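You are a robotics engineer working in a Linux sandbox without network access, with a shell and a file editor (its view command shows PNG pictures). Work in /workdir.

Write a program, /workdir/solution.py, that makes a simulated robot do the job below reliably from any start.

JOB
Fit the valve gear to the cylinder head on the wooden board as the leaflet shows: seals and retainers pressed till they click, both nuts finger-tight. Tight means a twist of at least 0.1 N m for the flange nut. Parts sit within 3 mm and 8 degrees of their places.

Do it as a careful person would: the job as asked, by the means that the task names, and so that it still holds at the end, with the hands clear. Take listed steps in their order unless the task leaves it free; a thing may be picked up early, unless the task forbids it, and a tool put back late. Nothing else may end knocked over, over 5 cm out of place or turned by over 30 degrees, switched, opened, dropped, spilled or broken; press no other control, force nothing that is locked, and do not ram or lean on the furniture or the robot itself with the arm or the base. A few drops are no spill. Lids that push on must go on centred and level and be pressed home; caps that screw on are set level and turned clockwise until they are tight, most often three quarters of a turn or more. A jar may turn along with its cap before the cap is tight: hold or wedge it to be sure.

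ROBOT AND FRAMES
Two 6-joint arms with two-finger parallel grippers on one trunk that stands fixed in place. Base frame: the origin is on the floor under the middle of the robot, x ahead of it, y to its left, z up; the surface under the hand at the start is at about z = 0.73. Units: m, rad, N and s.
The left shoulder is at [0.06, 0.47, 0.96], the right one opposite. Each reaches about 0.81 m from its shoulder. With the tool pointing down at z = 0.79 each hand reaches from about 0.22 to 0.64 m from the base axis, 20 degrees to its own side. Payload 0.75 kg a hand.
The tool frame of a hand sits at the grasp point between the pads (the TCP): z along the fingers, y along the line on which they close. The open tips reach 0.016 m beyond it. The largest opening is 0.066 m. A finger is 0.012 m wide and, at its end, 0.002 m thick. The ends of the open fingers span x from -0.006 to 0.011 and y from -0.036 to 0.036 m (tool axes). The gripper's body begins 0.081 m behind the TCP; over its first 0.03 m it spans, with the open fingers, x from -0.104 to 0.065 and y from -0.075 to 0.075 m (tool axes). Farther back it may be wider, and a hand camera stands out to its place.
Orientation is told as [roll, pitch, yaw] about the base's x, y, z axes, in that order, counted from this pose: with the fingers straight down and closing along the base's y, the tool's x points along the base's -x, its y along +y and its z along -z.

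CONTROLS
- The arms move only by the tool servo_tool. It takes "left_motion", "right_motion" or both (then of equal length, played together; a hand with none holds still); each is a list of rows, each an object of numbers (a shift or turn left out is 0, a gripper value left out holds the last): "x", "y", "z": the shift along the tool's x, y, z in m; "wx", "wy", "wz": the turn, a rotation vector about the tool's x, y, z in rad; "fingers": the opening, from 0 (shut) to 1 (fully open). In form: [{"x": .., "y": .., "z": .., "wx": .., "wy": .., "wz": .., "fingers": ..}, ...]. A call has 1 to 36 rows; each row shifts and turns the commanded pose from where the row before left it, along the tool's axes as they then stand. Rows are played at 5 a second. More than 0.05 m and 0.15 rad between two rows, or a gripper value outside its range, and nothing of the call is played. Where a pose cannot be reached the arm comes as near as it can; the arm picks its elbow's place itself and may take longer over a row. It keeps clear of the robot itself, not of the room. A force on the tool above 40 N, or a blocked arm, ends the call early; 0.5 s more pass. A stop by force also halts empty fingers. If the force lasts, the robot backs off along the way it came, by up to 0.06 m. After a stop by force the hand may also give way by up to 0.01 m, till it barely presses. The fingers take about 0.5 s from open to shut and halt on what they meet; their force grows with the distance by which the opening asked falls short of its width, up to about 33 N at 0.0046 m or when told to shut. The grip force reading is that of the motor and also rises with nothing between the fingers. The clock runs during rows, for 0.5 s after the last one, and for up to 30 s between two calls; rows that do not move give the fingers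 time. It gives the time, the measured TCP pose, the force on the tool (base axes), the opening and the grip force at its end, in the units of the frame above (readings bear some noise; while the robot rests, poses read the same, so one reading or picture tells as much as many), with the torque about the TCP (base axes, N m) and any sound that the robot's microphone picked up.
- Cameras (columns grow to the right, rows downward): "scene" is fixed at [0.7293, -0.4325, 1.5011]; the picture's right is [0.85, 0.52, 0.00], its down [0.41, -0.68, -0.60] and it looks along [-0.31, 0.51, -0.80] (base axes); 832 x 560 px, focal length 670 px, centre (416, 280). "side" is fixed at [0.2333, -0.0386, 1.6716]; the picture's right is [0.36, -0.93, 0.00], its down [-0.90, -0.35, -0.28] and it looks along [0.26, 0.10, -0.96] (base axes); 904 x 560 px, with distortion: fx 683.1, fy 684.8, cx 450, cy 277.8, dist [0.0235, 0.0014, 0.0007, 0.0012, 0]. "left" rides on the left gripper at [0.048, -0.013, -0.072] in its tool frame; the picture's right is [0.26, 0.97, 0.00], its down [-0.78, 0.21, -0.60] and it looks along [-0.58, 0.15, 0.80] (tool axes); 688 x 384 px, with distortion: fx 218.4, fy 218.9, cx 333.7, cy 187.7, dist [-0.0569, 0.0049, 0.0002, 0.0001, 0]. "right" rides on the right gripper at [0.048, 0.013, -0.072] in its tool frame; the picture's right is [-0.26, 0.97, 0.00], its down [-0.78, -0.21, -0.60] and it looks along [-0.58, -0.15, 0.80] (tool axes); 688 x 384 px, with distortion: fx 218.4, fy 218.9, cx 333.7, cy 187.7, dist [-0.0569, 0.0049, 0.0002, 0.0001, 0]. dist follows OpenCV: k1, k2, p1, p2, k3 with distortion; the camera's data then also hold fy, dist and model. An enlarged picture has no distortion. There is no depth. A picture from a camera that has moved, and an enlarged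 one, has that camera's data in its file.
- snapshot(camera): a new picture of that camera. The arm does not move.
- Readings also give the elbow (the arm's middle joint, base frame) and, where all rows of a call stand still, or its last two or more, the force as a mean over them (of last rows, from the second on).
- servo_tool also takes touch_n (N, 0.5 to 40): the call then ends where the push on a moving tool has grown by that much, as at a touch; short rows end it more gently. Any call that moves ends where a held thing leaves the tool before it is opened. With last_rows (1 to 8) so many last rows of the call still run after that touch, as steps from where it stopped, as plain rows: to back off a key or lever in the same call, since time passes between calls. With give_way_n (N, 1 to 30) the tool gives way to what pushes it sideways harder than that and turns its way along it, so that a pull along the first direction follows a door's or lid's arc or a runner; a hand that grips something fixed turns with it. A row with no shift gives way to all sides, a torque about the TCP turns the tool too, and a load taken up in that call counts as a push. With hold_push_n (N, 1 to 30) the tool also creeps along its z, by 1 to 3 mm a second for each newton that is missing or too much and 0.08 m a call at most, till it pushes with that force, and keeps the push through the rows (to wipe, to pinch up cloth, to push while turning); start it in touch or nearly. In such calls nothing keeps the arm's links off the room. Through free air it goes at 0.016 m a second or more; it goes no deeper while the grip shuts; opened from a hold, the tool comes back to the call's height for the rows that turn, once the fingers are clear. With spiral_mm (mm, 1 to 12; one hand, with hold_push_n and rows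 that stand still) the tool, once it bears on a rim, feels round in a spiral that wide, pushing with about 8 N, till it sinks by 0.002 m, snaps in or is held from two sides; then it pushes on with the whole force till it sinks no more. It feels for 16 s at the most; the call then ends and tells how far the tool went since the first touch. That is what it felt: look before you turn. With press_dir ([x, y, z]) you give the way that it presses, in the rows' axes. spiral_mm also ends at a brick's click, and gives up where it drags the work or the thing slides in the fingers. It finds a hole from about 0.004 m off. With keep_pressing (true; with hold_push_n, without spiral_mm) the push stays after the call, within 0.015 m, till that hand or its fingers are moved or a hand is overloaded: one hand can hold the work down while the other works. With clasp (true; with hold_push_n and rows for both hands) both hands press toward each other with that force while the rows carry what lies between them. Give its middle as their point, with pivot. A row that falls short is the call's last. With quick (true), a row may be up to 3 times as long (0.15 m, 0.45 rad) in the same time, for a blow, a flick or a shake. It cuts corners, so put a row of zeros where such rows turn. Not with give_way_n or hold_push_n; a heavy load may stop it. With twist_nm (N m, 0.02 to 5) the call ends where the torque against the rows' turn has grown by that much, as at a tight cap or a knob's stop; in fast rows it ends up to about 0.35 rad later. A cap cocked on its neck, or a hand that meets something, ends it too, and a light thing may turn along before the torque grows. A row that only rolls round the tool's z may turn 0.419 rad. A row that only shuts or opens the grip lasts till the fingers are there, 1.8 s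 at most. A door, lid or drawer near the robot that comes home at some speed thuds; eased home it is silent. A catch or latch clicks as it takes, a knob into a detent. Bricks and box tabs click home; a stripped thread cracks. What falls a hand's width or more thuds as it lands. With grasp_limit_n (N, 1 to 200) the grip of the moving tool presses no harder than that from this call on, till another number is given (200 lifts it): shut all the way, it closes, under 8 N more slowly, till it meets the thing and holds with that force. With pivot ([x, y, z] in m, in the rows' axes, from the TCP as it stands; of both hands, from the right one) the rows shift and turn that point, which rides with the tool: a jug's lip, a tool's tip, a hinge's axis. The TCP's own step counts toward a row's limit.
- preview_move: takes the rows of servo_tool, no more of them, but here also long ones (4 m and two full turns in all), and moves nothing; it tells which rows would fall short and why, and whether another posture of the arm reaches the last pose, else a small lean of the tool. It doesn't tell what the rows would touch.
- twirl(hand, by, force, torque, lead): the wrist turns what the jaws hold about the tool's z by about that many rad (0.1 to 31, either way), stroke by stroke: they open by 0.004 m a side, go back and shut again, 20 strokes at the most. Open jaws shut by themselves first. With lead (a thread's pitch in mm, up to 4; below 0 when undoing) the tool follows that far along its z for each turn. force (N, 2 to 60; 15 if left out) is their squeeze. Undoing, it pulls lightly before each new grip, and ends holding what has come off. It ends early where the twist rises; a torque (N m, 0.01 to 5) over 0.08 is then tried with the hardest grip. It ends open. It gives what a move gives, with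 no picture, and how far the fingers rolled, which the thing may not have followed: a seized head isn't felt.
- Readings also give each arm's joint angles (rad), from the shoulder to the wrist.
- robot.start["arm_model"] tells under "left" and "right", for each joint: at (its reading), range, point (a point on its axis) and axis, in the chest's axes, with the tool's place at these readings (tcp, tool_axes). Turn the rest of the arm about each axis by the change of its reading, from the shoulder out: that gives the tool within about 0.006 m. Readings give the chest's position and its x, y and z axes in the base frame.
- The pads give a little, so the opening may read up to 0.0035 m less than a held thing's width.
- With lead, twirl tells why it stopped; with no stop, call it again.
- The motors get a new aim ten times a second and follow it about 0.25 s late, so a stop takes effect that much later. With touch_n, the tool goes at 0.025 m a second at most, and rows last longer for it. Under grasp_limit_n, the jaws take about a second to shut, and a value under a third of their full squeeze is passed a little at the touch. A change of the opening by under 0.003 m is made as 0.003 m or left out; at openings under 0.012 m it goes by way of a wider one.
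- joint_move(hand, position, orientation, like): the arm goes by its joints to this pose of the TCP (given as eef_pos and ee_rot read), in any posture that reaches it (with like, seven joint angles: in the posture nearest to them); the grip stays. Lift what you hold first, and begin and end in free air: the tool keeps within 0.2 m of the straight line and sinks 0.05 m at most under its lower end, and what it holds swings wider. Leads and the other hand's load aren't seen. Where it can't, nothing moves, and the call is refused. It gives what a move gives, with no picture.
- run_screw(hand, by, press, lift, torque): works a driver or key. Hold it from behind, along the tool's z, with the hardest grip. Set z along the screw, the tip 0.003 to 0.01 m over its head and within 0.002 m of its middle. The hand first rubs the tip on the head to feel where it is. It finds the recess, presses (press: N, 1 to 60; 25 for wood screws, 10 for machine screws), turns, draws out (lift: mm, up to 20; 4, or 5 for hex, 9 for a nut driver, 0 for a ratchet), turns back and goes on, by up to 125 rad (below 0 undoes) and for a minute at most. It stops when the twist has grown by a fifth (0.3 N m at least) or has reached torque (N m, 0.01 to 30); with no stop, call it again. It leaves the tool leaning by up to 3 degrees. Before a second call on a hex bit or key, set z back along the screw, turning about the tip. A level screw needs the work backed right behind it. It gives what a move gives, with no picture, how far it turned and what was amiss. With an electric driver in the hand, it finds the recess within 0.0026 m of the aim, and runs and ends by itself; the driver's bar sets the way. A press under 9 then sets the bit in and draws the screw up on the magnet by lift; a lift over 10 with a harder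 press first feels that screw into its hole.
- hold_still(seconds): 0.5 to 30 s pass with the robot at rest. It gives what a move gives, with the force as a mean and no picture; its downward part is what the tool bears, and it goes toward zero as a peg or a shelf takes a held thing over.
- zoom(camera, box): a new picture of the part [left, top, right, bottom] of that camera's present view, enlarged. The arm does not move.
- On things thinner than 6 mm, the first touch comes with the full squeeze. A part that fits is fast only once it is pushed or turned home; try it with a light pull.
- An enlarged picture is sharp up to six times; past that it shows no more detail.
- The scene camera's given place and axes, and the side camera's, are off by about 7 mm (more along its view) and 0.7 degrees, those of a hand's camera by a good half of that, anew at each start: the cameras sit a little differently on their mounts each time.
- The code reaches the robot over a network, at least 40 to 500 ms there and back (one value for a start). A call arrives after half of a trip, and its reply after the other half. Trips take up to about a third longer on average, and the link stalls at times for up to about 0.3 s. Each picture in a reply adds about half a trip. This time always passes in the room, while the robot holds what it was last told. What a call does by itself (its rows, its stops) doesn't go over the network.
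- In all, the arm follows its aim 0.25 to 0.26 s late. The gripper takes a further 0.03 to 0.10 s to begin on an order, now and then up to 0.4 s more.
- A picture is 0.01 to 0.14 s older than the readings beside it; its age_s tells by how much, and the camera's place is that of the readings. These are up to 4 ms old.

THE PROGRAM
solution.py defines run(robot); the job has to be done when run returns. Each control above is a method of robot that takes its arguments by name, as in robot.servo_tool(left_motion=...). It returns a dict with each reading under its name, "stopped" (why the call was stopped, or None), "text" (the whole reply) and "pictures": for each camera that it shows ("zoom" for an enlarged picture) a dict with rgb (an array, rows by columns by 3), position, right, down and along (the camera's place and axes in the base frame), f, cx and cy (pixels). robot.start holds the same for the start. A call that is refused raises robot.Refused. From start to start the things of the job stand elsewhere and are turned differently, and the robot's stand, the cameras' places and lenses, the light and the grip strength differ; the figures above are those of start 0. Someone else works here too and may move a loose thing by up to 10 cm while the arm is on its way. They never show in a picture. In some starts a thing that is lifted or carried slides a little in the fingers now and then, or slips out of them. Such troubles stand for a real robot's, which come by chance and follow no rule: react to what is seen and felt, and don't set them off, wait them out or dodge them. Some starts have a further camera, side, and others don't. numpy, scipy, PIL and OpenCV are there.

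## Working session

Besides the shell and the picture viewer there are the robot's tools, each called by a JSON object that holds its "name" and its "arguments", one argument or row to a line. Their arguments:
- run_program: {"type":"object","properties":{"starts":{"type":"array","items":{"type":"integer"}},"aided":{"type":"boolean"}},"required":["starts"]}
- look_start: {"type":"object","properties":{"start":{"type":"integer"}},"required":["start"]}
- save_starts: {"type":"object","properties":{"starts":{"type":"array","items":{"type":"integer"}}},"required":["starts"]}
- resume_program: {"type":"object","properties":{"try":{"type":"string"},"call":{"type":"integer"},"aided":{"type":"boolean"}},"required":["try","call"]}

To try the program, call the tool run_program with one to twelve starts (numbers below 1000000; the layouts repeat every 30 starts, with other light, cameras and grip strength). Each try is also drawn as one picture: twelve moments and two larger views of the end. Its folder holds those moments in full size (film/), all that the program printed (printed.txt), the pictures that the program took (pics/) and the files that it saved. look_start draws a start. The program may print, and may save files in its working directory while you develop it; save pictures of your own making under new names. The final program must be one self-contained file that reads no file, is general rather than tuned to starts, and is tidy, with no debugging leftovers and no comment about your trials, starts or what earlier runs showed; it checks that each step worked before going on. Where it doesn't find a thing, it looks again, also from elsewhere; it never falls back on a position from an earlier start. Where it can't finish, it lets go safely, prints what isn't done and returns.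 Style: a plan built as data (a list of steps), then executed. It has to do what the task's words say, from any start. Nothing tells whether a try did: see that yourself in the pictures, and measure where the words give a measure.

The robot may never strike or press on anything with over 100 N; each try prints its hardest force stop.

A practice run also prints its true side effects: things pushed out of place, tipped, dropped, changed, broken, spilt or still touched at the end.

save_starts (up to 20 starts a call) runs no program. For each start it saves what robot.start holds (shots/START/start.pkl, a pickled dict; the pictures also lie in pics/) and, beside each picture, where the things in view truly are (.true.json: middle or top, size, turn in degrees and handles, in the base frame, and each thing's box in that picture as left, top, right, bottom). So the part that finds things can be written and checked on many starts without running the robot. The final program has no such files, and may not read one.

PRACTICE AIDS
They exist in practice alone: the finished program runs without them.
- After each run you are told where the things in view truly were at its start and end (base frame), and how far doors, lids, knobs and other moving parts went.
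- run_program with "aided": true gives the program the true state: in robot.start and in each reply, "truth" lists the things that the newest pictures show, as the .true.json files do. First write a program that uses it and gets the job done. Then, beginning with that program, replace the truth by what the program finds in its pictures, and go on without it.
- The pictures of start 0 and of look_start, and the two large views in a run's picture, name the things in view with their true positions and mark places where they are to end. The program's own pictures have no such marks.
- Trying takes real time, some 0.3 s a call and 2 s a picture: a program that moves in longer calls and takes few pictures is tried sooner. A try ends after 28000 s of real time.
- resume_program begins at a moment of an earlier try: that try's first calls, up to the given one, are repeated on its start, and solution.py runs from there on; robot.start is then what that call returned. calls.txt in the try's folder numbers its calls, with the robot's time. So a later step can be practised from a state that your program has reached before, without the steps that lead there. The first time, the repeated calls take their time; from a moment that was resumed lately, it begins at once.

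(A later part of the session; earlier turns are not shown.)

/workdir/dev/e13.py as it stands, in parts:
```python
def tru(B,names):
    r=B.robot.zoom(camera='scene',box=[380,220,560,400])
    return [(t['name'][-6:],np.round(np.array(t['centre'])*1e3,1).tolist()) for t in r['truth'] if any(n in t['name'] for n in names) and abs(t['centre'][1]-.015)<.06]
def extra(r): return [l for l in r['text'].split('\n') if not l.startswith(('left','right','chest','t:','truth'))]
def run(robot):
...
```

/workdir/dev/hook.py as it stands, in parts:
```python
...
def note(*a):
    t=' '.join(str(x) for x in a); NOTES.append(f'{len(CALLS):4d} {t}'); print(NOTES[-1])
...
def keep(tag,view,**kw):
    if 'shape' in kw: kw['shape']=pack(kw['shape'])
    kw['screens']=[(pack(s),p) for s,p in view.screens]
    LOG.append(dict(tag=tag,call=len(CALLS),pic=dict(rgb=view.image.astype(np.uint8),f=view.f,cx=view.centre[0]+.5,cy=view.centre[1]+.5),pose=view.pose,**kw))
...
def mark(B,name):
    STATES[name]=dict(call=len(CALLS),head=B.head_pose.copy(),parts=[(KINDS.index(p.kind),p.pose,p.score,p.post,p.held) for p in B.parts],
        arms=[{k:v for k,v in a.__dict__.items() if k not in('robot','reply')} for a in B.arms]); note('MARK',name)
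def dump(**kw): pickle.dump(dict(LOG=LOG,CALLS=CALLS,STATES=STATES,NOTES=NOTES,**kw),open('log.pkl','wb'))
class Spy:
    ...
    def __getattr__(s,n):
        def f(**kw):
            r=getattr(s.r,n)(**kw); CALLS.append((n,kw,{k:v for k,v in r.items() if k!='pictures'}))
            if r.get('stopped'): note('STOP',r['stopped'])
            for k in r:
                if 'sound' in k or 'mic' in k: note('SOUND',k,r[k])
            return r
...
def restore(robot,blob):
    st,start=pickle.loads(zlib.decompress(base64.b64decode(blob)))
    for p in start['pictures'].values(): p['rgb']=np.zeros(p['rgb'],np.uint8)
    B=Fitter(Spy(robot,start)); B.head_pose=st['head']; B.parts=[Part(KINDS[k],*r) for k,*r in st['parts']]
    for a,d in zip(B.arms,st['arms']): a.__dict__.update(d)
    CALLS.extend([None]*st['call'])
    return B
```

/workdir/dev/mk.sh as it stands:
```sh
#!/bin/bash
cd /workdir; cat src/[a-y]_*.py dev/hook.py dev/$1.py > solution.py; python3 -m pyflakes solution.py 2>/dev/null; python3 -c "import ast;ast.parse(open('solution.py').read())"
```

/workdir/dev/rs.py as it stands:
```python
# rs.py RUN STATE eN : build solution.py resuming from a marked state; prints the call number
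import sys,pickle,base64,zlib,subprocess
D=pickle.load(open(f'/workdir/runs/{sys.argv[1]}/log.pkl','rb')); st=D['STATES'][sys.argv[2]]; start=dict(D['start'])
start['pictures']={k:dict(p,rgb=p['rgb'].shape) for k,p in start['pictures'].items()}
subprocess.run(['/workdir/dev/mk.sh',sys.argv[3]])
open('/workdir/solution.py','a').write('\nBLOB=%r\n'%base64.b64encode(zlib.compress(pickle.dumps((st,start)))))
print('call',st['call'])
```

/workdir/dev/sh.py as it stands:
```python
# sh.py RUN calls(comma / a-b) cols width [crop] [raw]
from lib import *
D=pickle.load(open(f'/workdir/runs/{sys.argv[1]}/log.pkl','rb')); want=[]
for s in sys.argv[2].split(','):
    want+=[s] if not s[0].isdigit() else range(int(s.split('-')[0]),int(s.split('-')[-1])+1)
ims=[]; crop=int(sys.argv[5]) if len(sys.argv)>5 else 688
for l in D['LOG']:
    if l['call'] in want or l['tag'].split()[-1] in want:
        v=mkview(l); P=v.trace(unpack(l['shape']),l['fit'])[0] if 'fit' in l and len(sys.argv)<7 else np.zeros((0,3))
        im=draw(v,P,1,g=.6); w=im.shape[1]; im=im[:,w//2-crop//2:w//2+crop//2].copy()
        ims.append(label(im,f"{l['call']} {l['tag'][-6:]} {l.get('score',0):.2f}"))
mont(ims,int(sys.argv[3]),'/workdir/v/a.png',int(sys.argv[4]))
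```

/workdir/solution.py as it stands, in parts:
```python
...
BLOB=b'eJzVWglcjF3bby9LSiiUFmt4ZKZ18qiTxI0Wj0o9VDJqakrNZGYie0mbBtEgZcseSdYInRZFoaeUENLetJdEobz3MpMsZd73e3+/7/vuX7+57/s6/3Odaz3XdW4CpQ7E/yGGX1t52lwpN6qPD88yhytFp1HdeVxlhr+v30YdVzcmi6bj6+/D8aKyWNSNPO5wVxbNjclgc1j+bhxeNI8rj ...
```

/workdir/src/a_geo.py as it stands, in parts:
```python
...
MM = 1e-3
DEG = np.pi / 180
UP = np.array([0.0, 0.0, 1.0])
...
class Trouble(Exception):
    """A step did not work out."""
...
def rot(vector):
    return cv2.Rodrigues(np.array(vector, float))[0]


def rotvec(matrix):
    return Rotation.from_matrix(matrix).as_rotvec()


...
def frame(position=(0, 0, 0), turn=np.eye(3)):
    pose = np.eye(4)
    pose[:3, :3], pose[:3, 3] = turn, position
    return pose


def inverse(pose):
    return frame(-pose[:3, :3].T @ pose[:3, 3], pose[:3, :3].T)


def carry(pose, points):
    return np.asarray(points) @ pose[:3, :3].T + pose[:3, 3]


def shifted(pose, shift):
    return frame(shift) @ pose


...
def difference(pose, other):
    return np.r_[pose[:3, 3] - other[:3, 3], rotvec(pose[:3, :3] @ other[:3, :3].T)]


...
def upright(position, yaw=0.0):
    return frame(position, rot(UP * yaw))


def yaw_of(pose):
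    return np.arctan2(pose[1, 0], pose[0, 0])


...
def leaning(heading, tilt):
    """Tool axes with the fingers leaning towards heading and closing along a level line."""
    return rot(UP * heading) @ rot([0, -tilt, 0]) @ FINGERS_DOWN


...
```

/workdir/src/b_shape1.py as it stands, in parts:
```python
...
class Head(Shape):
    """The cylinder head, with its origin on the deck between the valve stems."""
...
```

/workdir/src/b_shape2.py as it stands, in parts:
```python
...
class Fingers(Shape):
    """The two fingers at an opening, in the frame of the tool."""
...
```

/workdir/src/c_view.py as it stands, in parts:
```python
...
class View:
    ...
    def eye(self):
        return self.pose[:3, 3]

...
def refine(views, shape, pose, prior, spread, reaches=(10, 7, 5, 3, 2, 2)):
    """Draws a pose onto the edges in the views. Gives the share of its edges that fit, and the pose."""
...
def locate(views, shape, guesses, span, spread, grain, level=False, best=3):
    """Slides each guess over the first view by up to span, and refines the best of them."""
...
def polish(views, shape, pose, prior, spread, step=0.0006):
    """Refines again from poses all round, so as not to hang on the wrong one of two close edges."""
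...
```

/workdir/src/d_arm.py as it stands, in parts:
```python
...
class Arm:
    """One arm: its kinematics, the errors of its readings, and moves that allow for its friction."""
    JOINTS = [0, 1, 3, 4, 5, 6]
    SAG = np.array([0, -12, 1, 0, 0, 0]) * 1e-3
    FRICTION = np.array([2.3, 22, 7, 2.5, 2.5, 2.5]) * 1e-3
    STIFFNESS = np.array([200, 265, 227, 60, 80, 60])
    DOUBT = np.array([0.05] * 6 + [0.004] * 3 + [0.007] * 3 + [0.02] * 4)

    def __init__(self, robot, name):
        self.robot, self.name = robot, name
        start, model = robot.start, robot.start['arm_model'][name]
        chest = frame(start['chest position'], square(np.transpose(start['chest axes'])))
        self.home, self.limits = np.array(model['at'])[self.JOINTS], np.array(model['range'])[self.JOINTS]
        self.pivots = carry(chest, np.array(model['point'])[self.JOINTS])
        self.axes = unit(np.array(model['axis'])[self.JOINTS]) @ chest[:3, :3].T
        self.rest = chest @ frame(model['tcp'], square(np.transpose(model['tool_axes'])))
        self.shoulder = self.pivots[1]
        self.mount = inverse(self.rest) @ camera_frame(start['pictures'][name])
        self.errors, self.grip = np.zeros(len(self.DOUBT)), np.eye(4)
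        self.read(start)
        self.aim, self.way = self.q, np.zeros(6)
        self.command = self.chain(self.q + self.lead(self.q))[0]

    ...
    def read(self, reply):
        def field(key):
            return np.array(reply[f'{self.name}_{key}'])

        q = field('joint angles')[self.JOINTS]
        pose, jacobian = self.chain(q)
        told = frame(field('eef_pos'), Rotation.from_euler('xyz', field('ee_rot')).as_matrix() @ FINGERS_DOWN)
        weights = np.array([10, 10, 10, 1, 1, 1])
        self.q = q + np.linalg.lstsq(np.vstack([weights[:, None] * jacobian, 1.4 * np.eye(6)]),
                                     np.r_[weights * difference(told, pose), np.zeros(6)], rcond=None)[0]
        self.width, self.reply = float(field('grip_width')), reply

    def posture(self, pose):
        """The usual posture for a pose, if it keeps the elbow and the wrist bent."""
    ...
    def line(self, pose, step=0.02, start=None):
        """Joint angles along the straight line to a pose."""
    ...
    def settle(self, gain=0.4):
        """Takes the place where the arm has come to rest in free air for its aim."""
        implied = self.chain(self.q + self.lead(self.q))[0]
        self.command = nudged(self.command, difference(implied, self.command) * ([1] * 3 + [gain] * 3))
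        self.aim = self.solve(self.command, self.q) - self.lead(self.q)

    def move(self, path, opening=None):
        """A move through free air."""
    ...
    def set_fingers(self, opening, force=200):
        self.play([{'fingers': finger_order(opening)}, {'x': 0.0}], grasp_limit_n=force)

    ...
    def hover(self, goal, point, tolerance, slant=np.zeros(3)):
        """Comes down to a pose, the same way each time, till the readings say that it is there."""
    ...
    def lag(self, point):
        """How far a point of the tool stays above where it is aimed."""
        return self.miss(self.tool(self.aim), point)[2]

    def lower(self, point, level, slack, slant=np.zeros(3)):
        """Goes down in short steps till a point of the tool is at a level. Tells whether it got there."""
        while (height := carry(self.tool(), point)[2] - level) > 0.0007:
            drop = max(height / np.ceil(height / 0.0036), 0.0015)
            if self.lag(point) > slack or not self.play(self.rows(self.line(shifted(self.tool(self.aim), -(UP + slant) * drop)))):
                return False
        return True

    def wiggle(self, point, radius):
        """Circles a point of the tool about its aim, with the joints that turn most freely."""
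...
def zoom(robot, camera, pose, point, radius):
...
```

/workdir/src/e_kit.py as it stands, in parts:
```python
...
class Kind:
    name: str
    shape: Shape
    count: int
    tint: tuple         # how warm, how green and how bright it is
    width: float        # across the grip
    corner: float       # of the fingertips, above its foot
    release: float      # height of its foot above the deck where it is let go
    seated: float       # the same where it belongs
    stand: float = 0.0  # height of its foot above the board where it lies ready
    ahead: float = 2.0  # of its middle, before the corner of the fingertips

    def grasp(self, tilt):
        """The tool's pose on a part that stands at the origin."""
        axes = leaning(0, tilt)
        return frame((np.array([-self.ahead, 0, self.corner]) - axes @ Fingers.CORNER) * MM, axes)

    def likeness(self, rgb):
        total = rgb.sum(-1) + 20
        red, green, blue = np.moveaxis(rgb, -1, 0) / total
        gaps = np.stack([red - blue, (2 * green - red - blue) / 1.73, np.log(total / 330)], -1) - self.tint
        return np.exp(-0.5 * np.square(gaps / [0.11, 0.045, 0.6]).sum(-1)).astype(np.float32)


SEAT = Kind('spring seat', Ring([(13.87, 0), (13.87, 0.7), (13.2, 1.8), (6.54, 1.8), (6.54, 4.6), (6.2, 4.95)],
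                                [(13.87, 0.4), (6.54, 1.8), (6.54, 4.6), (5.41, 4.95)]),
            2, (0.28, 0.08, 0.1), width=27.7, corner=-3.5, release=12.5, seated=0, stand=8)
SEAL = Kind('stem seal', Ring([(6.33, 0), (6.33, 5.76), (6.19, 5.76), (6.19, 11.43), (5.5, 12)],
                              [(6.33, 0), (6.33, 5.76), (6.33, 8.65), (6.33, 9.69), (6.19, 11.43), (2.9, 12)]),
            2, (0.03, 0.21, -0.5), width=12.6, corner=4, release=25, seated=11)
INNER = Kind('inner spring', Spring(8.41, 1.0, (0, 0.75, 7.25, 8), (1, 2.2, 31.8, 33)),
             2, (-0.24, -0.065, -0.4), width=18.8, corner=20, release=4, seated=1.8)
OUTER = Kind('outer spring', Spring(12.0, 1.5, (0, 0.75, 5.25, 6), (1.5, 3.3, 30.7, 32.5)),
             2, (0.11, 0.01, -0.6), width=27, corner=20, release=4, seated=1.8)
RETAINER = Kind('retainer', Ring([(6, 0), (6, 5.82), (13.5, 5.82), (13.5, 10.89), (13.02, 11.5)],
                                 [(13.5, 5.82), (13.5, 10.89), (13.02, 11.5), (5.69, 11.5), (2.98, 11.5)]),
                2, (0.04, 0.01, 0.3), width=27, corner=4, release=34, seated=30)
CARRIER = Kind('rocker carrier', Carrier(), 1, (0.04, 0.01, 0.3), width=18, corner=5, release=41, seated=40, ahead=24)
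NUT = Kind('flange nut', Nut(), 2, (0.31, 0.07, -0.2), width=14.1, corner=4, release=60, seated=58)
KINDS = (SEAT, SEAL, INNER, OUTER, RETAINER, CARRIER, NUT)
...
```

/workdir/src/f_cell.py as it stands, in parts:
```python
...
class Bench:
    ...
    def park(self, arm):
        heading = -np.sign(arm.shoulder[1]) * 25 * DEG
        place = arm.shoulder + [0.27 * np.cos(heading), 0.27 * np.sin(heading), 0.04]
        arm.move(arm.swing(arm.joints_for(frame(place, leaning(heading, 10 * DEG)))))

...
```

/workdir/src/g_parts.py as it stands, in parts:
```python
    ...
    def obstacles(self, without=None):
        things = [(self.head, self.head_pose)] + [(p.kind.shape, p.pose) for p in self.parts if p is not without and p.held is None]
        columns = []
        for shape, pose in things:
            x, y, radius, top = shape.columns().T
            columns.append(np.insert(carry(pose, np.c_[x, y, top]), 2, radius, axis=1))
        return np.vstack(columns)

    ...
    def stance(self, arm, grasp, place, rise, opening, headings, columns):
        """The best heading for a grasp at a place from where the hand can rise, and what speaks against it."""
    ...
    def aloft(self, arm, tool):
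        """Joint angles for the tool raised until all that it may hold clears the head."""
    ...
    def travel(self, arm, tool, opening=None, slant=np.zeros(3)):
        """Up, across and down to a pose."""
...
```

View /workdir/v/a.png

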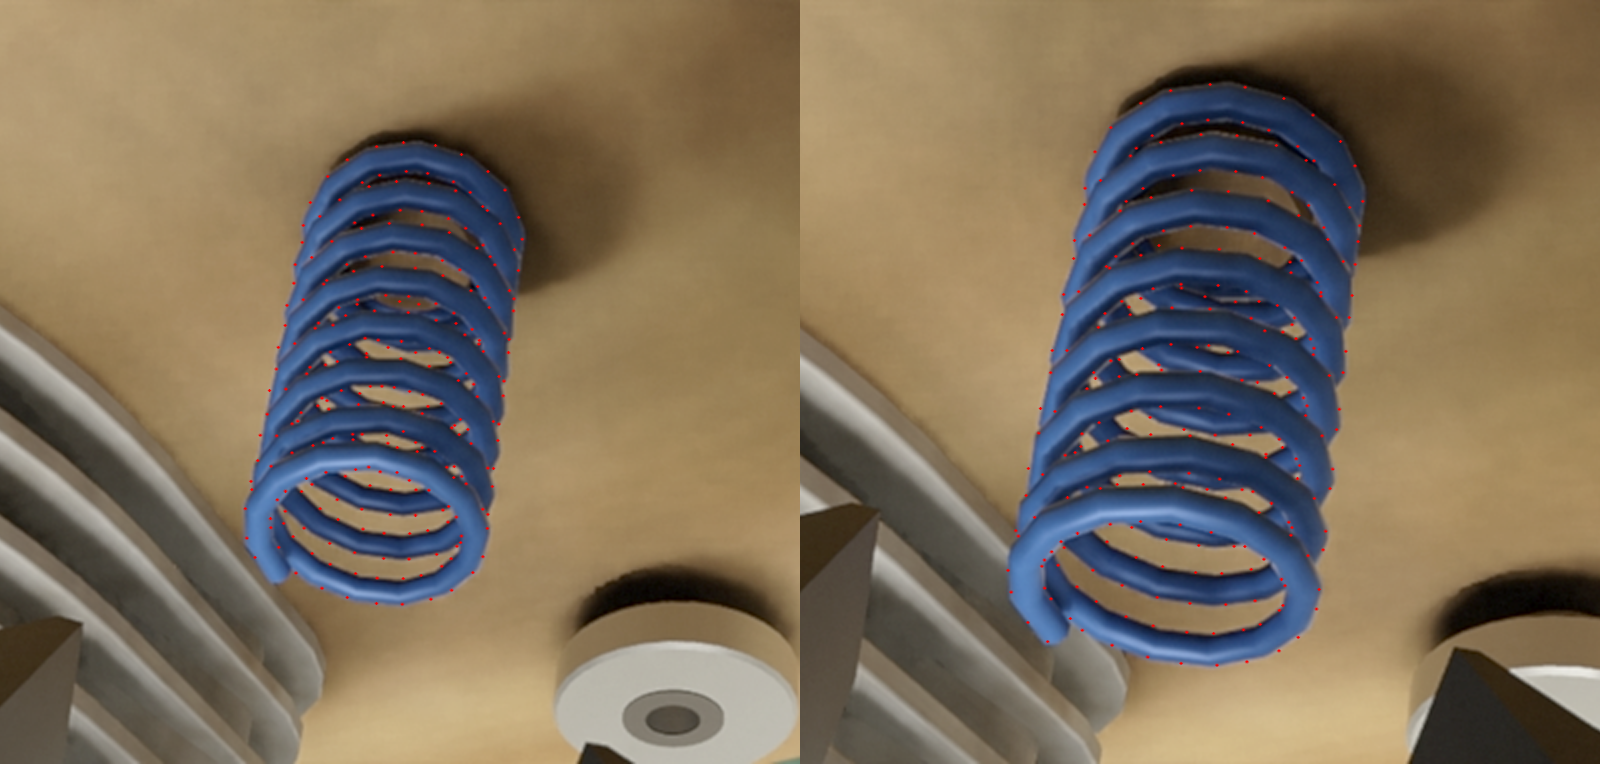

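```bash
cd /workdir; python3 - <<'E'
s=open('src/d_arm.py').read()
s=s.replace("STIFFNESS = np.array([200, 265, 227, 60, 80, 60])","STIFFNESS = np.array([200, 265, 280, 100, 140, 100])")
s=s.replace("        self.width, self.reply = float(field('grip_width')), reply\n","        self.width, self.reply = float(field('grip_width')), reply\n        self.heard += str(reply.get('heard', ''))\n")
s=s.replace("self.errors, self.grip = np.zeros(len(self.DOUBT)), np.eye(4)","self.errors, self.grip, self.heard = np.zeros(len(self.DOUBT)), np.eye(4), ''")
open('src/d_arm.py','w').write(s)
s=open('dev/hook.py').read()
s=s.replace("if 'sound' in k or 'mic' in k: note('SOUND',k,r[k])","if k=='heard': note('HEARD',r[k])")
s=s.replace("    CALLS.extend([None]*st['call'])\n","    CALLS.extend([None]*st['call'])\n    for a in B.arms: a.read(robot.start)\n")
s+='''def tru(B,names):
    r=B.robot.zoom(camera='scene',box=[380,220,560,400])
    return [(t['name'][-6:],np.round(np.array(t['centre'])*1e3).astype(int).tolist(),t['yaw'],t['tilt']) for t in r.get('truth',[]) if any(n in t['name'] for n in names) and abs(t['centre'][1]-.015)<.06]
'''
open('dev/hook.py','w').write(s)
E
cat > src/h_work.py <<'E'
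# ---------------------------------------------------------------- fitting the parts

class Fitter(Bench):
    """Picks the parts up and fits them to the head."""

    def place_of(self, post, level):
        return carry(self.head_pose, np.array([*post, level]) * MM)

    def headings(self, kind, yaw, keyed):
        period = kind.shape.period if keyed else 6 * DEG
        return yaw + np.arange(period / 2, 2 * np.pi, period)

    def pick_stance(self, arm, part, tilt):
        kind = part.kind
        return self.stance(arm, kind.grasp(tilt), part.pose[:3, 3], 0.04, kind.width * MM + 0.012,
                           self.headings(kind, yaw_of(part.pose), kind in (NUT, CARRIER)), self.obstacles(part))

    def choose(self, kind, post):
        """The part, the arm, the lean of its hand and the heading at the head that suit a post best."""
        options = []
        for arm in self.arms:
            for tilt in np.array([25, 30, 35, 40]) * DEG:
                cost, heading = self.stance(arm, kind.grasp(tilt), self.place_of(post, kind.release),
                                            (kind.entry + 12 - kind.release) * MM, kind.width * MM + 0.005,
                                            self.headings(kind, yaw_of(self.head_pose), kind is CARRIER), self.obstacles())
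                for part in self.parts:
                    if part.kind is kind and part.post is None and cost < 10 and np.linalg.norm(part.pose[:3, 3] - arm.shoulder) < 0.72:
                        options.append((cost + self.pick_stance(arm, part, tilt)[0] + 3 * tilt, part, arm, tilt, heading))
        options = [option for option in options if option[0] < np.inf]
        if not options:
            raise Trouble(f'no {kind.name} was found within reach')
        note('choose', kind.name, post, [(round(float(o[0]), 1), o[2].name[0], round(o[3] / DEG), round(o[4] / DEG) % 360) for o in sorted(options, key=lambda o: o[0])[:3]])
        return min(options, key=lambda option: option[0])[1:]

    def sight(self, arm, part, pose, span, spread, level=False):
        """Looks for a part near a pose."""
        shape = part.kind.shape
        view = self.view(arm, carry(pose, shape.middle), max(shape.radius, shape.height / 2) * 1.15 + span, part)
        turns = np.arange(-4, 4) * np.pi / 4 if part.kind in (INNER, OUTER) and span > 0.004 else [0]
        guesses = [pose @ upright([0, 0, 0], turn) for turn in turns]
        fits = [refine([view], shape, guess, guess, spread, (7, 5, 3, 2, 2)) for guess in guesses]
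        _, found = max(fits + [locate([view], shape, guesses, span, spread, 0.0003, level)], key=lambda fit: fit[0])
        score, found = polish([view], shape, found, pose @ upright([0, 0, 0], yaw_of(inverse(pose) @ found)), spread)
        keep(part.kind.name, view, shape=shape, fit=found, score=score, prior=pose, screens=view.screens)
        return score, found

    def sight_head(self, arm, point):
        """The head's pose as this hand's camera sees it from here."""
        view = self.view(arm, point, 0.05, self.head)
        spread = [0.002] * 3 + [0.005, 0.005, 0.02]
        score, pose = refine([view], self.head, self.head_pose, self.head_pose, spread, (8, 6, 4, 3, 2, 2))
        if score < 0.5:
            guesses = [self.head_pose @ upright([0, 0, 0], turn * DEG) for turn in (-6, -3, 0, 3, 6)]
            score, pose = max((score, pose), locate([view], self.head, guesses, 0.012, spread, 0.0008, True, 5),
                              key=lambda fit: fit[0])
        keep('head', view, shape=self.head, fit=pose, score=score, prior=self.head_pose, screens=view.screens)
        note('head', round(score, 2), difference(pose, self.head_pose) * 1e3)
        if score < 0.4:
            raise Trouble('the head is not where it was')
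        return pose

    def pick(self, arm, part, tilt):
        kind = part.kind
        cost, heading = self.pick_stance(arm, part, tilt)
        above = kind.shape.height - kind.corner * MM + 0.004
        slant = rot(UP * heading) @ [-0.8 * np.tan(tilt), 0, 0]
        self.travel(arm, upright(part.pose[:3, 3] + (UP + slant) * (above + 0.012), heading) @ kind.grasp(tilt),
                    kind.width * MM + 0.012, slant)
        for span in (0.008, 0.003):
            prior = upright(np.r_[part.pose[:2, 3], self.board + kind.stand * MM], yaw_of(part.pose))
            score, pose = self.sight(arm, part, prior, span, [0.004, 0.004, 0.0007, 0.005, 0.005, 0.2], True)
            note('see', round(score, 2), difference(pose, prior) * 1e3)
            if score < 0.35:
                raise Trouble(f'the {kind.name} is not where it was seen')
            if kind in (NUT, CARRIER):
                heading += difference(pose, part.pose)[5]
            part.pose = pose
            goal = upright(pose[:3, 3], heading) @ kind.grasp(tilt)
            arm.hover(shifted(goal, (UP + slant) * above), TIP, 0.001, slant)
        if not arm.lower(TIP, carry(goal, TIP)[2], 0.008, slant):
            raise Trouble(f'the hand did not get down to the {kind.name}')
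        note('  at', difference(arm.tool(), goal) * 1e3)
        arm.set_fingers(0)
        part.held = inverse(arm.tool()) @ part.pose
        self.check_hold(arm, part)
        arm.move(arm.line(shifted(arm.tool(arm.aim), UP * 0.02), 0.004))

    def check_hold(self, arm, part):
        """Measures how the part lies in the fingers."""
        kind = part.kind
        if arm.width < kind.width * MM - 0.005:
            raise Trouble(f'the {kind.name} is not in the fingers')
        score, pose = self.sight(arm, part, arm.tool() @ part.held, 0.003, [0.001] * 3 + [0.05] * 3)
        held = inverse(arm.tool()) @ pose
        note('hold', round(score, 2), arm.width, held[:3, 3] * 1e3, difference(held, part.held) * 1e3)
        part.held = held

    def tool_for(self, part, place, axes):
        """The tool's pose, near these axes, that has the held part stand upright at a place."""
        axes = rot(np.cross(axes @ part.held[:3, 2], UP)) @ axes
        if part.kind is CARRIER:
            skew = yaw_of(self.head_pose) - yaw_of(axes @ part.held[:3, :3])
            axes = rot(UP * ((skew + np.pi / 2) % np.pi - np.pi / 2)) @ axes
        return frame(place - axes @ part.held[:3, 3], axes)

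    def thread(self, arm, part, post, axes):
        """Brings the held part over its post and down along it."""
        kind = part.kind
        self.travel(arm, self.tool_for(part, self.place_of(post, kind.entry + 6), axes))
        self.check_hold(arm, part)
        head = self.sight_head(arm, self.place_of(post, kind.entry - 10))
        foot = part.held[:3, 3]
        arm.hover(self.tool_for(part, carry(head, np.array([*post, kind.entry + 4]) * MM), axes), foot, 0.0007)
        for radius in (0, 0.001, 0.002, 0.003):
            if radius:
                arm.wiggle(foot, radius)
            done = arm.lower(foot, head[2, 3] + kind.release * MM, 0.007)
            note('down', radius, done, carry(inverse(head) @ arm.tool(), foot) * 1e3, 'lag', round(arm.lag(foot) * 1e3, 1))
            if done:
                break
        self.check_hold(arm, part)

    def let_go(self, arm, part, post):
        kind = part.kind
        arm.set_fingers(kind.width * MM + 0.006)
        part.pose = upright(self.place_of(post, kind.seated), yaw_of(arm.tool() @ part.held))
        part.held, part.post = None, post
        arm.settle()
        self.rise_to(arm, max(kind.seated * MM + kind.shape.height + 0.008, 0.035))
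        head = self.sight_head(arm, self.place_of(post, 30))
        score, pose = self.sight(arm, part, head @ inverse(self.head_pose) @ part.pose, 0.006, [0.001, 0.001, 0.005, 0.05, 0.05, 0.3])
        note('seated', round(score, 2), (inverse(head) @ pose)[:3, 3] * 1e3, rotvec(pose[:3, :3])[:2] * 1e3)
        part.pose[2, 3] = (self.head_pose @ inverse(head) @ pose)[2, 3]

    def rise_to(self, arm, level):
        """Lifts the fingertips straight up to a height above the deck."""
        tool = arm.tool(arm.aim)
        arm.move(arm.line(shifted(tool, UP * max(self.head_pose[2, 3] + level - carry(tool, TIP)[2], 0.003)), 0.008))

    def press(self, arm, part, axes):
        """Presses a part home with the fingertips on both sides of the stem."""
        top = part.pose[2, 3] - self.head_pose[2, 3] + part.kind.shape.height
        head = self.sight_head(arm, self.place_of(part.post, 30))
        place = carry(head, np.r_[np.array(part.post) * MM, top])
        arm.hover(frame(place + UP * 0.005 - axes @ TIP, axes), TIP, 0.001)
        arm.set_fingers(0.007)
        arm.lower(TIP, place[2] - 0.005, 0.004)
        note('touch', (carry(arm.tool(), TIP) - place) * 1e3, arm.width)
        keep('press', self.view(arm, place, 0.025))
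        arm.heard = ''
        for force in range(8, 37, 4):
            done = arm.press(force, TIP)
            note('press', force, (carry(arm.tool(), TIP) - place) * 1e3, arm.reply.get(arm.name + '_mean force'))
            if arm.heard or not done:
                break
        keep('press', self.view(arm, place, 0.025))
        arm.press(0, TIP)
        self.rise_to(arm, top + 0.006)
        arm.set_fingers(0.02)

    def fit(self, kind, post):
        part, arm, tilt, heading = self.choose(kind, post)
        self.pick(arm, part, tilt)
        self.thread(arm, part, post, leaning(heading, tilt))
        self.let_go(arm, part, post)
        if kind in (SEAL, RETAINER):
            self.press(arm, part, leaning(heading, tilt))
        arm.move(arm.line(arm.tool(self.aloft(arm, arm.tool(arm.aim)))))
        self.park(arm)


TIP = Fingers.CORNER * MM

E
python3 - <<'E'
s=open('/workdir/src/e_kit.py').read()
s=s.replace("    def grasp(self, tilt):","    entry: float = 46.0  # height of its post\n\n    def grasp(self, tilt):").replace("fingertips\n\n    entry","fingertips\n    entry")
s=s.replace("release=25, seated=11","release=15, seated=11").replace("seated=40, ahead=24)","seated=40, ahead=24, entry=72)").replace("release=60, seated=58)","release=60, seated=58, entry=72)")
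open('/workdir/src/e_kit.py','w').write(s)
E
cat > dev/e14.py <<'E'
TODO=[(k,p) for k in (SEAT,SEAL,INNER,OUTER,RETAINER) for p in Head.STEMS[::-1]]+[(CARRIER,(0.,0.))]
def run(robot):
    B=restore(robot,BLOB)
    for a in B.arms: a.settle(1)
    try:
        for kind,post in TODO:
            if any(p.kind is kind and p.post==post for p in B.parts): continue
            mark(B,f'{kind.name}{post[0]}'); B.fit(kind,post)
        mark(B,'end')
    finally: dump(start=B.robot.start)
E
python3 dev/rs.py 014_start12 'stem seal24.0' e14
```

```text
call 162
```

{"name": "resume_program", "arguments": {
  "try": "014_start12",
  "call": 162
}}

```text
start 12: the program ran to its end; ended at 964 s after 439 calls; force stops 0; side effects: none; picture: runs/021_start12/film.png
truly, at the start (base frame, m): spring seat middle [0.479, 0.127, 0.752], turned -90.0 degrees; inner valve spring middle [0.536, 0.127, 0.759], turned -90.0 degrees; outer valve spring middle [0.536, 0.18, 0.759], turned -90.0 degrees; spring seat middle [0.479, -0.097, 0.752], turned -90.0 degrees; inner valve spring middle [0.536, -0.097, 0.759], turned -90.0 degrees; outer valve spring middle [0.536, -0.15, 0.759], turned -90.0 degrees; rocker carrier middle [0.595, -0.168, 0.751], turned -90.0 degrees; stem seal middle [0.479, 0.175, 0.748], turned -90.0 degrees; spring retainer middle [0.597, 0.123, 0.748], turned -90.0 degrees; flange nut middle [0.479, 0.22, 0.748], turned -90.0 degrees; stem seal middle [0.479, -0.145, 0.748], turned -90.0 degrees; spring retainer middle [0.597, -0.093, 0.748], turned -90.0 degrees; flange nut middle [0.479, -0.19, 0.748], turned -90.0 degrees; lapped cylinder head middle [0.54, 0.016, 0.806], turned -90.0 degrees; parts board middle [0.539,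 0.015, 0.742], turned -90.0 degrees; float bowl middle [0.482, -0.27, 0.752], turned -90.0 degrees
truly, at the end (base frame, m): spring seat middle [0.566, 0.014, 0.8], turned -48.0 degrees; inner valve spring middle [0.566, 0.014, 0.817], turned -85.0 degrees; outer valve spring middle [0.566, 0.013, 0.817], turned -39.0 degrees; spring seat middle [0.517, 0.014, 0.8], turned -131.0 degrees; inner valve spring middle [0.518, 0.014, 0.817], turned -105.0 degrees; outer valve spring middle [0.518, 0.013, 0.817], turned -100.0 degrees; rocker carrier middle [0.542, 0.015, 0.847], turned -90.0 degrees; stem seal middle [0.566, 0.015, 0.814], turned -51.0 degrees; spring retainer middle [0.566, 0.015, 0.835], turned -87.0 degrees; flange nut middle [0.48, 0.22, 0.748], turned -90.0 degrees; stem seal middle [0.518, 0.015, 0.814], turned -34.0 degrees; spring retainer middle [0.518, 0.015, 0.835], turned -126.0 degrees; flange nut middle [0.48, -0.19, 0.748], turned -90.0 degrees; jet baffle middle [0.467, -0.34, 0.735], turned -90.0 degrees; float bowl middle [0.482, -0.27, 0.752], turned -90.0 degrees; bowl nut middle [0.527, -0.335, 0.737], turned -90.0 degrees
, 'r', 30, 21), (3.0, 'r', 35, 27), (3.0, 'r', 25, 39)]
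 505 see 0.63 [ 0.6 -0.5 -0.  -1.   0.5 -0.3]
 505   hover [-5.1 -3.5  9.8]
 506   hover [0.7 0.4 0.8]
 507   hover [-0.5 -0.   0.1]
 508 see 0.62 [ 0.  -0.   0.1 -1.7  0.9 -0.6]
 508   hover [ 0.1 -0.8  0. ]
 512   at [-0.3 -0.3 -0.1  1.   3.9  2.3]
 514 hold 0.59 0.025 [ 8.  -0.1 20.7] [-1.1  0.3  0.4 -0.4  2.8  4.7]
 517 hold 0.57 0.025 [ 8.  -0.1 20.8] [0.  0.  0.1 2.1 2.2 5.6]
 518 head 0.66 [ 2.3 -0.9 -0.  -0.4 -0.6 -1.7]
 518   hover [-1.2 -1.7 -0.4]
 519   hover [-1.1 -0.7 -2.1]
 520   hover [0.5 1.3 1.7]
 521   hover [-0.5 -0.7 -0.1]
 522   hover [ 0.5 -1.1 -1.3]
 530 down 0 False [-23.    1.1  35.7] lag 7.9
 531 down 0.001 False [-22.6   1.4  35.4] lag 7.6
 532 down 0.002 True [-23.4   0.7  32.1] lag 4.2
 533 hold 0.63 0.025 [ 8.2  0.  20.3] [ 0.2  0.1 -0.4 -7.8 10.3  5.2]
 536 head 0.67 [ 2.5 -0.4 -0.3 -0.5 -0.4 -1.3]
 537 seated 0.68 [-24.2  -0.2  32.4] [-4.1  4.1]
 538 head 0.68 [ 2.6 -0.4 -0.2 -0.2 -0.8 -0.3]
 538   hover [-1.9  0.1  3.7]
 539   hover [-0.5 -0.7 -4.1]
 540   hover [-0.8  0.2  1.8]
 545 touch [0.5 0.7 0.1] 0.0059
 547 press 8 [ 0.9  0.7 -0.3] [4.61, 6.88, 13.87]
 548 press 12 [ 1.   0.7 -0.3] [-10.14, -12.19, 13.91]
 549 press 16 [ 1.2  0.6 -0.5] [-3.04, -2.34, 18.64]
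 550 HEARD snap
 550 press 20 [ 0.9  0.4 -1.4] [1.23, 3.24, 22.64]
 556 MARK rocker carrier0.0
 556 choose rocker carrier (0.0, 0.0) [(4.7, 'r', 40, 90), (6.2, 'r', 35, 90)]
 558 see 0.79 [ 1.   0.1 -0.7  1.5  0.7  0.8]
 558   hover [ 0.8 -8.3 10.9]
 559   hover [ 0.1 -0.3 -0.4]
 560 see 0.77 [ 0.2  0.  -0.5  1.2  0.4 -0.1]
 560   hover [ 1.1 -1.  -0.9]
 561   hover [-0.9  0.7 -0.4]
 562   hover [ 1.4 -0.1  0.4]
 563   hover [-1.   0.   0.9]
 564   hover [-0.4  0.1 -1.4]
 570   at [ 0.8 -0.9 -0.6  4.9  7.3  1.5]
 572 hold 0.78 0.0175 [-9.1  0.4 34.5] [ -1.5  -1.2   0.5 -10.1   1.3  -3. ]
 575 hold 0.79 0.0175 [-8.4  0.3 35.2] [ 0.7 -0.1  0.7  3.3 33.2  5.5]
 576 head 0.67 [ 2.6 -0.8 -0.  -1.2  0.7 -4.3]
 576   hover [ 1.  -1.9 -0.7]
 577   hover [-1.8 -0.6 -2.3]
 578   hover [0.4 0.6 1.6]
 579   hover [-0.4 -0.6 -0.4]
 580   hover [ 0.4  0.2 -1.6]
 583 down 0 False [ 2.2  1.2 72.3] lag 8.2
 584 down 0.001 False [ 2.   1.6 72.2] lag 8.1
 585 down 0.002 False [ 1.7  1.6 72.3] lag 8.2
 594 down 0.003 True [-0.4  2.3 41. ] lag 2.8
 595 hold 0.68 0.0175 [-9.7  1.2 35.2] [ -1.3   1.    0.1 -11.7 -22.3 -38. ]
 598 head 0.63 [ 2.8 -0.8 -0.3 -1.2  0.9 -2.2]
 599 seated 0.77 [ 0.6  1.  39.6] [-1.3  1.5]
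 601 MARK end
```

```bash
cd /workdir; grep -v "hover\|see \|choose\|hold" runs/021_start12/printed.txt | cut -c1-90 | head -110
```

```text
 162 MARK stem seal24.0
 176   at [-0.3  0.1 -0.2  1.9  2.  -1.9]
 182 head 0.67 [ 0.3  0.3 -0.   0.  -0.4  0.5]
 192 down 0 False [24.5 -1.1 39.1] lag 9.4
 193 down 0.001 False [25.7 -1.1 38.7] lag 9.1
 200 down 0.002 True [24.5 -0.2 14.5] lag 0.9
 204 head 0.67 [ 1.1 -0.9  0.4  0.2 -0.8  0.7]
 205 seated 0.64 [23.8 -0.4 10.8] [-9.  -1.3]
 206 head 0.67 [ 1.  -0.8  0.1  0.4 -0.2 -0. ]
 215 touch [ 1.  -1.7  0.4] 0.0066
 217 press 8 [ 1.3 -1.7  0. ] [-11.61, 10.56, 8.95]
 218 press 12 [ 1.3 -1.7 -0.2] [0.46, 0.21, 14.35]
 219 press 16 [ 1.3 -1.7 -0.5] [-4.46, 4.57, 16.77]
 220 HEARD snap
 220 press 20 [ 1.3 -1.4 -1.3] [4.3, -3.16, 21.11]
 226 MARK stem seal-24.0
 244   at [ 0.1  0.6 -0.5  0.9 -3.8 -0.6]
 250 head 0.67 [ 1.  -0.8  0.1 -0.6 -0.3  0.1]
 262 down 0 False [-22.3   1.5  37.8] lag 8.8
 268 down 0.001 True [-23.3   1.1  14.7] lag -0.2
 272 head 0.68 [ 1.4 -0.4 -0.1 -0.2 -0.6 -1. ]
 273 seated 0.58 [-23.8  -0.2  11.4] [ -1.4 -10.6]
 274 head 0.68 [ 1.5 -0.5 -0.1 -0.2 -1.2 -0.8]
 280 touch [0.8 0.6 0.3] 0.007
 282 press 8 [ 1.   0.5 -0.3] [-0.21, 0.58, 11.22]
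 283 HEARD snap
 283 press 12 [ 0.7  0.3 -1.3] [-4.07, -4.99, 14.6]
 289 MARK inner spring24.0
 300   at [-1.3  0.1 -0.6  1.9 -3.7 -4.4]
 306 head 0.66 [ 1.4 -0.4  0.2  0.1 -0.3 -1.1]
 317 down 0 False [24.7 -2.1 21.2] lag 7.2
 318 down 0.001 False [25.7 -3.6 21.3] lag 7.3
 319 down 0.002 False [25.5 -3.2 21.3] lag 7.3
 320 down 0.003 False [25.6 -3.2 21.2] lag 7.2
 324 head 0.67 [ 1.9 -0.7  0.1 -0.1 -0.7 -1.8]
 325 seated 0.3 [23.7 -0.4  4.8] [  8.1 -22.1]
 327 MARK inner spring-24.0
 337   at [-1.  -0.6  0.1 -2.3  5.5 -0.2]
 343 head 0.67 [ 1.6 -0.6 -0.  -0.6 -0.5 -1.6]
 358 down 0 False [-21.9   0.8  22.2] lag 7.4
 359 down 0.001 False [-20.9   1.8  22. ] lag 7.2
 360 down 0.002 False [-21.    1.1  22. ] lag 7.2
 362 down 0.003 False [-21.6   0.9  18.5] lag 7.0
 366 head 0.69 [ 1.8 -0.4  0.   0.1 -0.8 -0.5]
 367 seated 0.53 [-24.7  -0.6   2. ] [7.2 0.1]
 369 MARK outer spring24.0
 386   at [ 0.8 -0.1 -0.9  0.6  1.6  0.3]
 392 head 0.63 [ 1.6 -0.6  0.1  0.  -0.3 -1.4]
 408 down 0 True [24.1 -1.2  3.6] lag 0.5
 412 head 0.65 [ 1.8 -0.4  0.2  0.3 -0.5 -1.5]
 413 seated 0.49 [23.9 -1.   2.3] [13.4  6.9]
 415 MARK outer spring-24.0
 426   at [ 0.2 -0.1 -0.5  1.6  2.8 -0.1]
 432 head 0.67 [ 1.7 -0.4  0.  -0.6 -0.6 -1.1]
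 448 down 0 True [-22.9  -1.7   3.7] lag -1.6
 452 head 0.68 [ 1.7 -0.4 -0.3 -0.6 -0.1 -0.9]
 453 seated 0.45 [-23.4  -1.7   1.9] [-0.6 16.4]
 455 MARK retainer24.0
 464   at [ 0.7 -0.3  0.   2.5  1.5 -4. ]
 470 head 0.65 [ 1.9 -0.5  0.   0.8  0.1 -1.5]
 481 down 0 True [24.3 -0.3 34.6] lag 3.5
 485 head 0.66 [ 2.1 -0.8  0.4  0.4 -0.6 -2.7]
 486 seated 0.6 [24.1 -0.1 31.8] [3.2 2.7]
 487 head 0.67 [ 1.9 -0.8  0.   0.5 -0.6 -2.3]
 493 touch [ 0.2 -1.6  2.6] 0.0055
 495 press 8 [ 1.  -1.1  0.1] [-14.73, 13.55, 8.87]
 496 press 12 [ 1.5 -1.3 -0.2] [1.73, -1.41, 16.05]
 497 HEARD snap
 497 press 16 [ 1.5 -1.1 -1.3] [-1.59, 1.72, 19.79]
 503 MARK retainer-24.0
 512   at [-0.3 -0.3 -0.1  1.   3.9  2.3]
 518 head 0.66 [ 2.3 -0.9 -0.  -0.4 -0.6 -1.7]
 530 down 0 False [-23.    1.1  35.7] lag 7.9
 531 down 0.001 False [-22.6   1.4  35.4] lag 7.6
 532 down 0.002 True [-23.4   0.7  32.1] lag 4.2
 536 head 0.67 [ 2.5 -0.4 -0.3 -0.5 -0.4 -1.3]
 537 seated 0.68 [-24.2  -0.2  32.4] [-4.1  4.1]
 538 head 0.68 [ 2.6 -0.4 -0.2 -0.2 -0.8 -0.3]
 545 touch [0.5 0.7 0.1] 0.0059
 547 press 8 [ 0.9  0.7 -0.3] [4.61, 6.88, 13.87]
 548 press 12 [ 1.   0.7 -0.3] [-10.14, -12.19, 13.91]
 549 press 16 [ 1.2  0.6 -0.5] [-3.04, -2.34, 18.64]
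 550 HEARD snap
 550 press 20 [ 0.9  0.4 -1.4] [1.23, 3.24, 22.64]
 556 MARK rocker carrier0.0
 570   at [ 0.8 -0.9 -0.6  4.9  7.3  1.5]
 576 head 0.67 [ 2.6 -0.8 -0.  -1.2  0.7 -4.3]
 583 down 0 False [ 2.2  1.2 72.3] lag 8.2
 584 down 0.001 False [ 2.   1.6 72.2] lag 8.1
 585 down 0.002 False [ 1.7  1.6 72.3] lag 8.2
 594 down 0.003 True [-0.4  2.3 41. ] lag 2.8
 598 head 0.63 [ 2.8 -0.8 -0.3 -1.2  0.9 -2.2]
 599 seated 0.77 [ 0.6  1.  39.6] [-1.3  1.5]
 601 MARK end
```

```bash
cd /workdir; python3 dev/sh.py 021_start12 seal,spring,retainer,carrier 8 250 400; python3 -c "
import cv2;print(cv2.imread('/workdir/v/a.png').shape)"
```

```text
(1666, 2000, 3)
```

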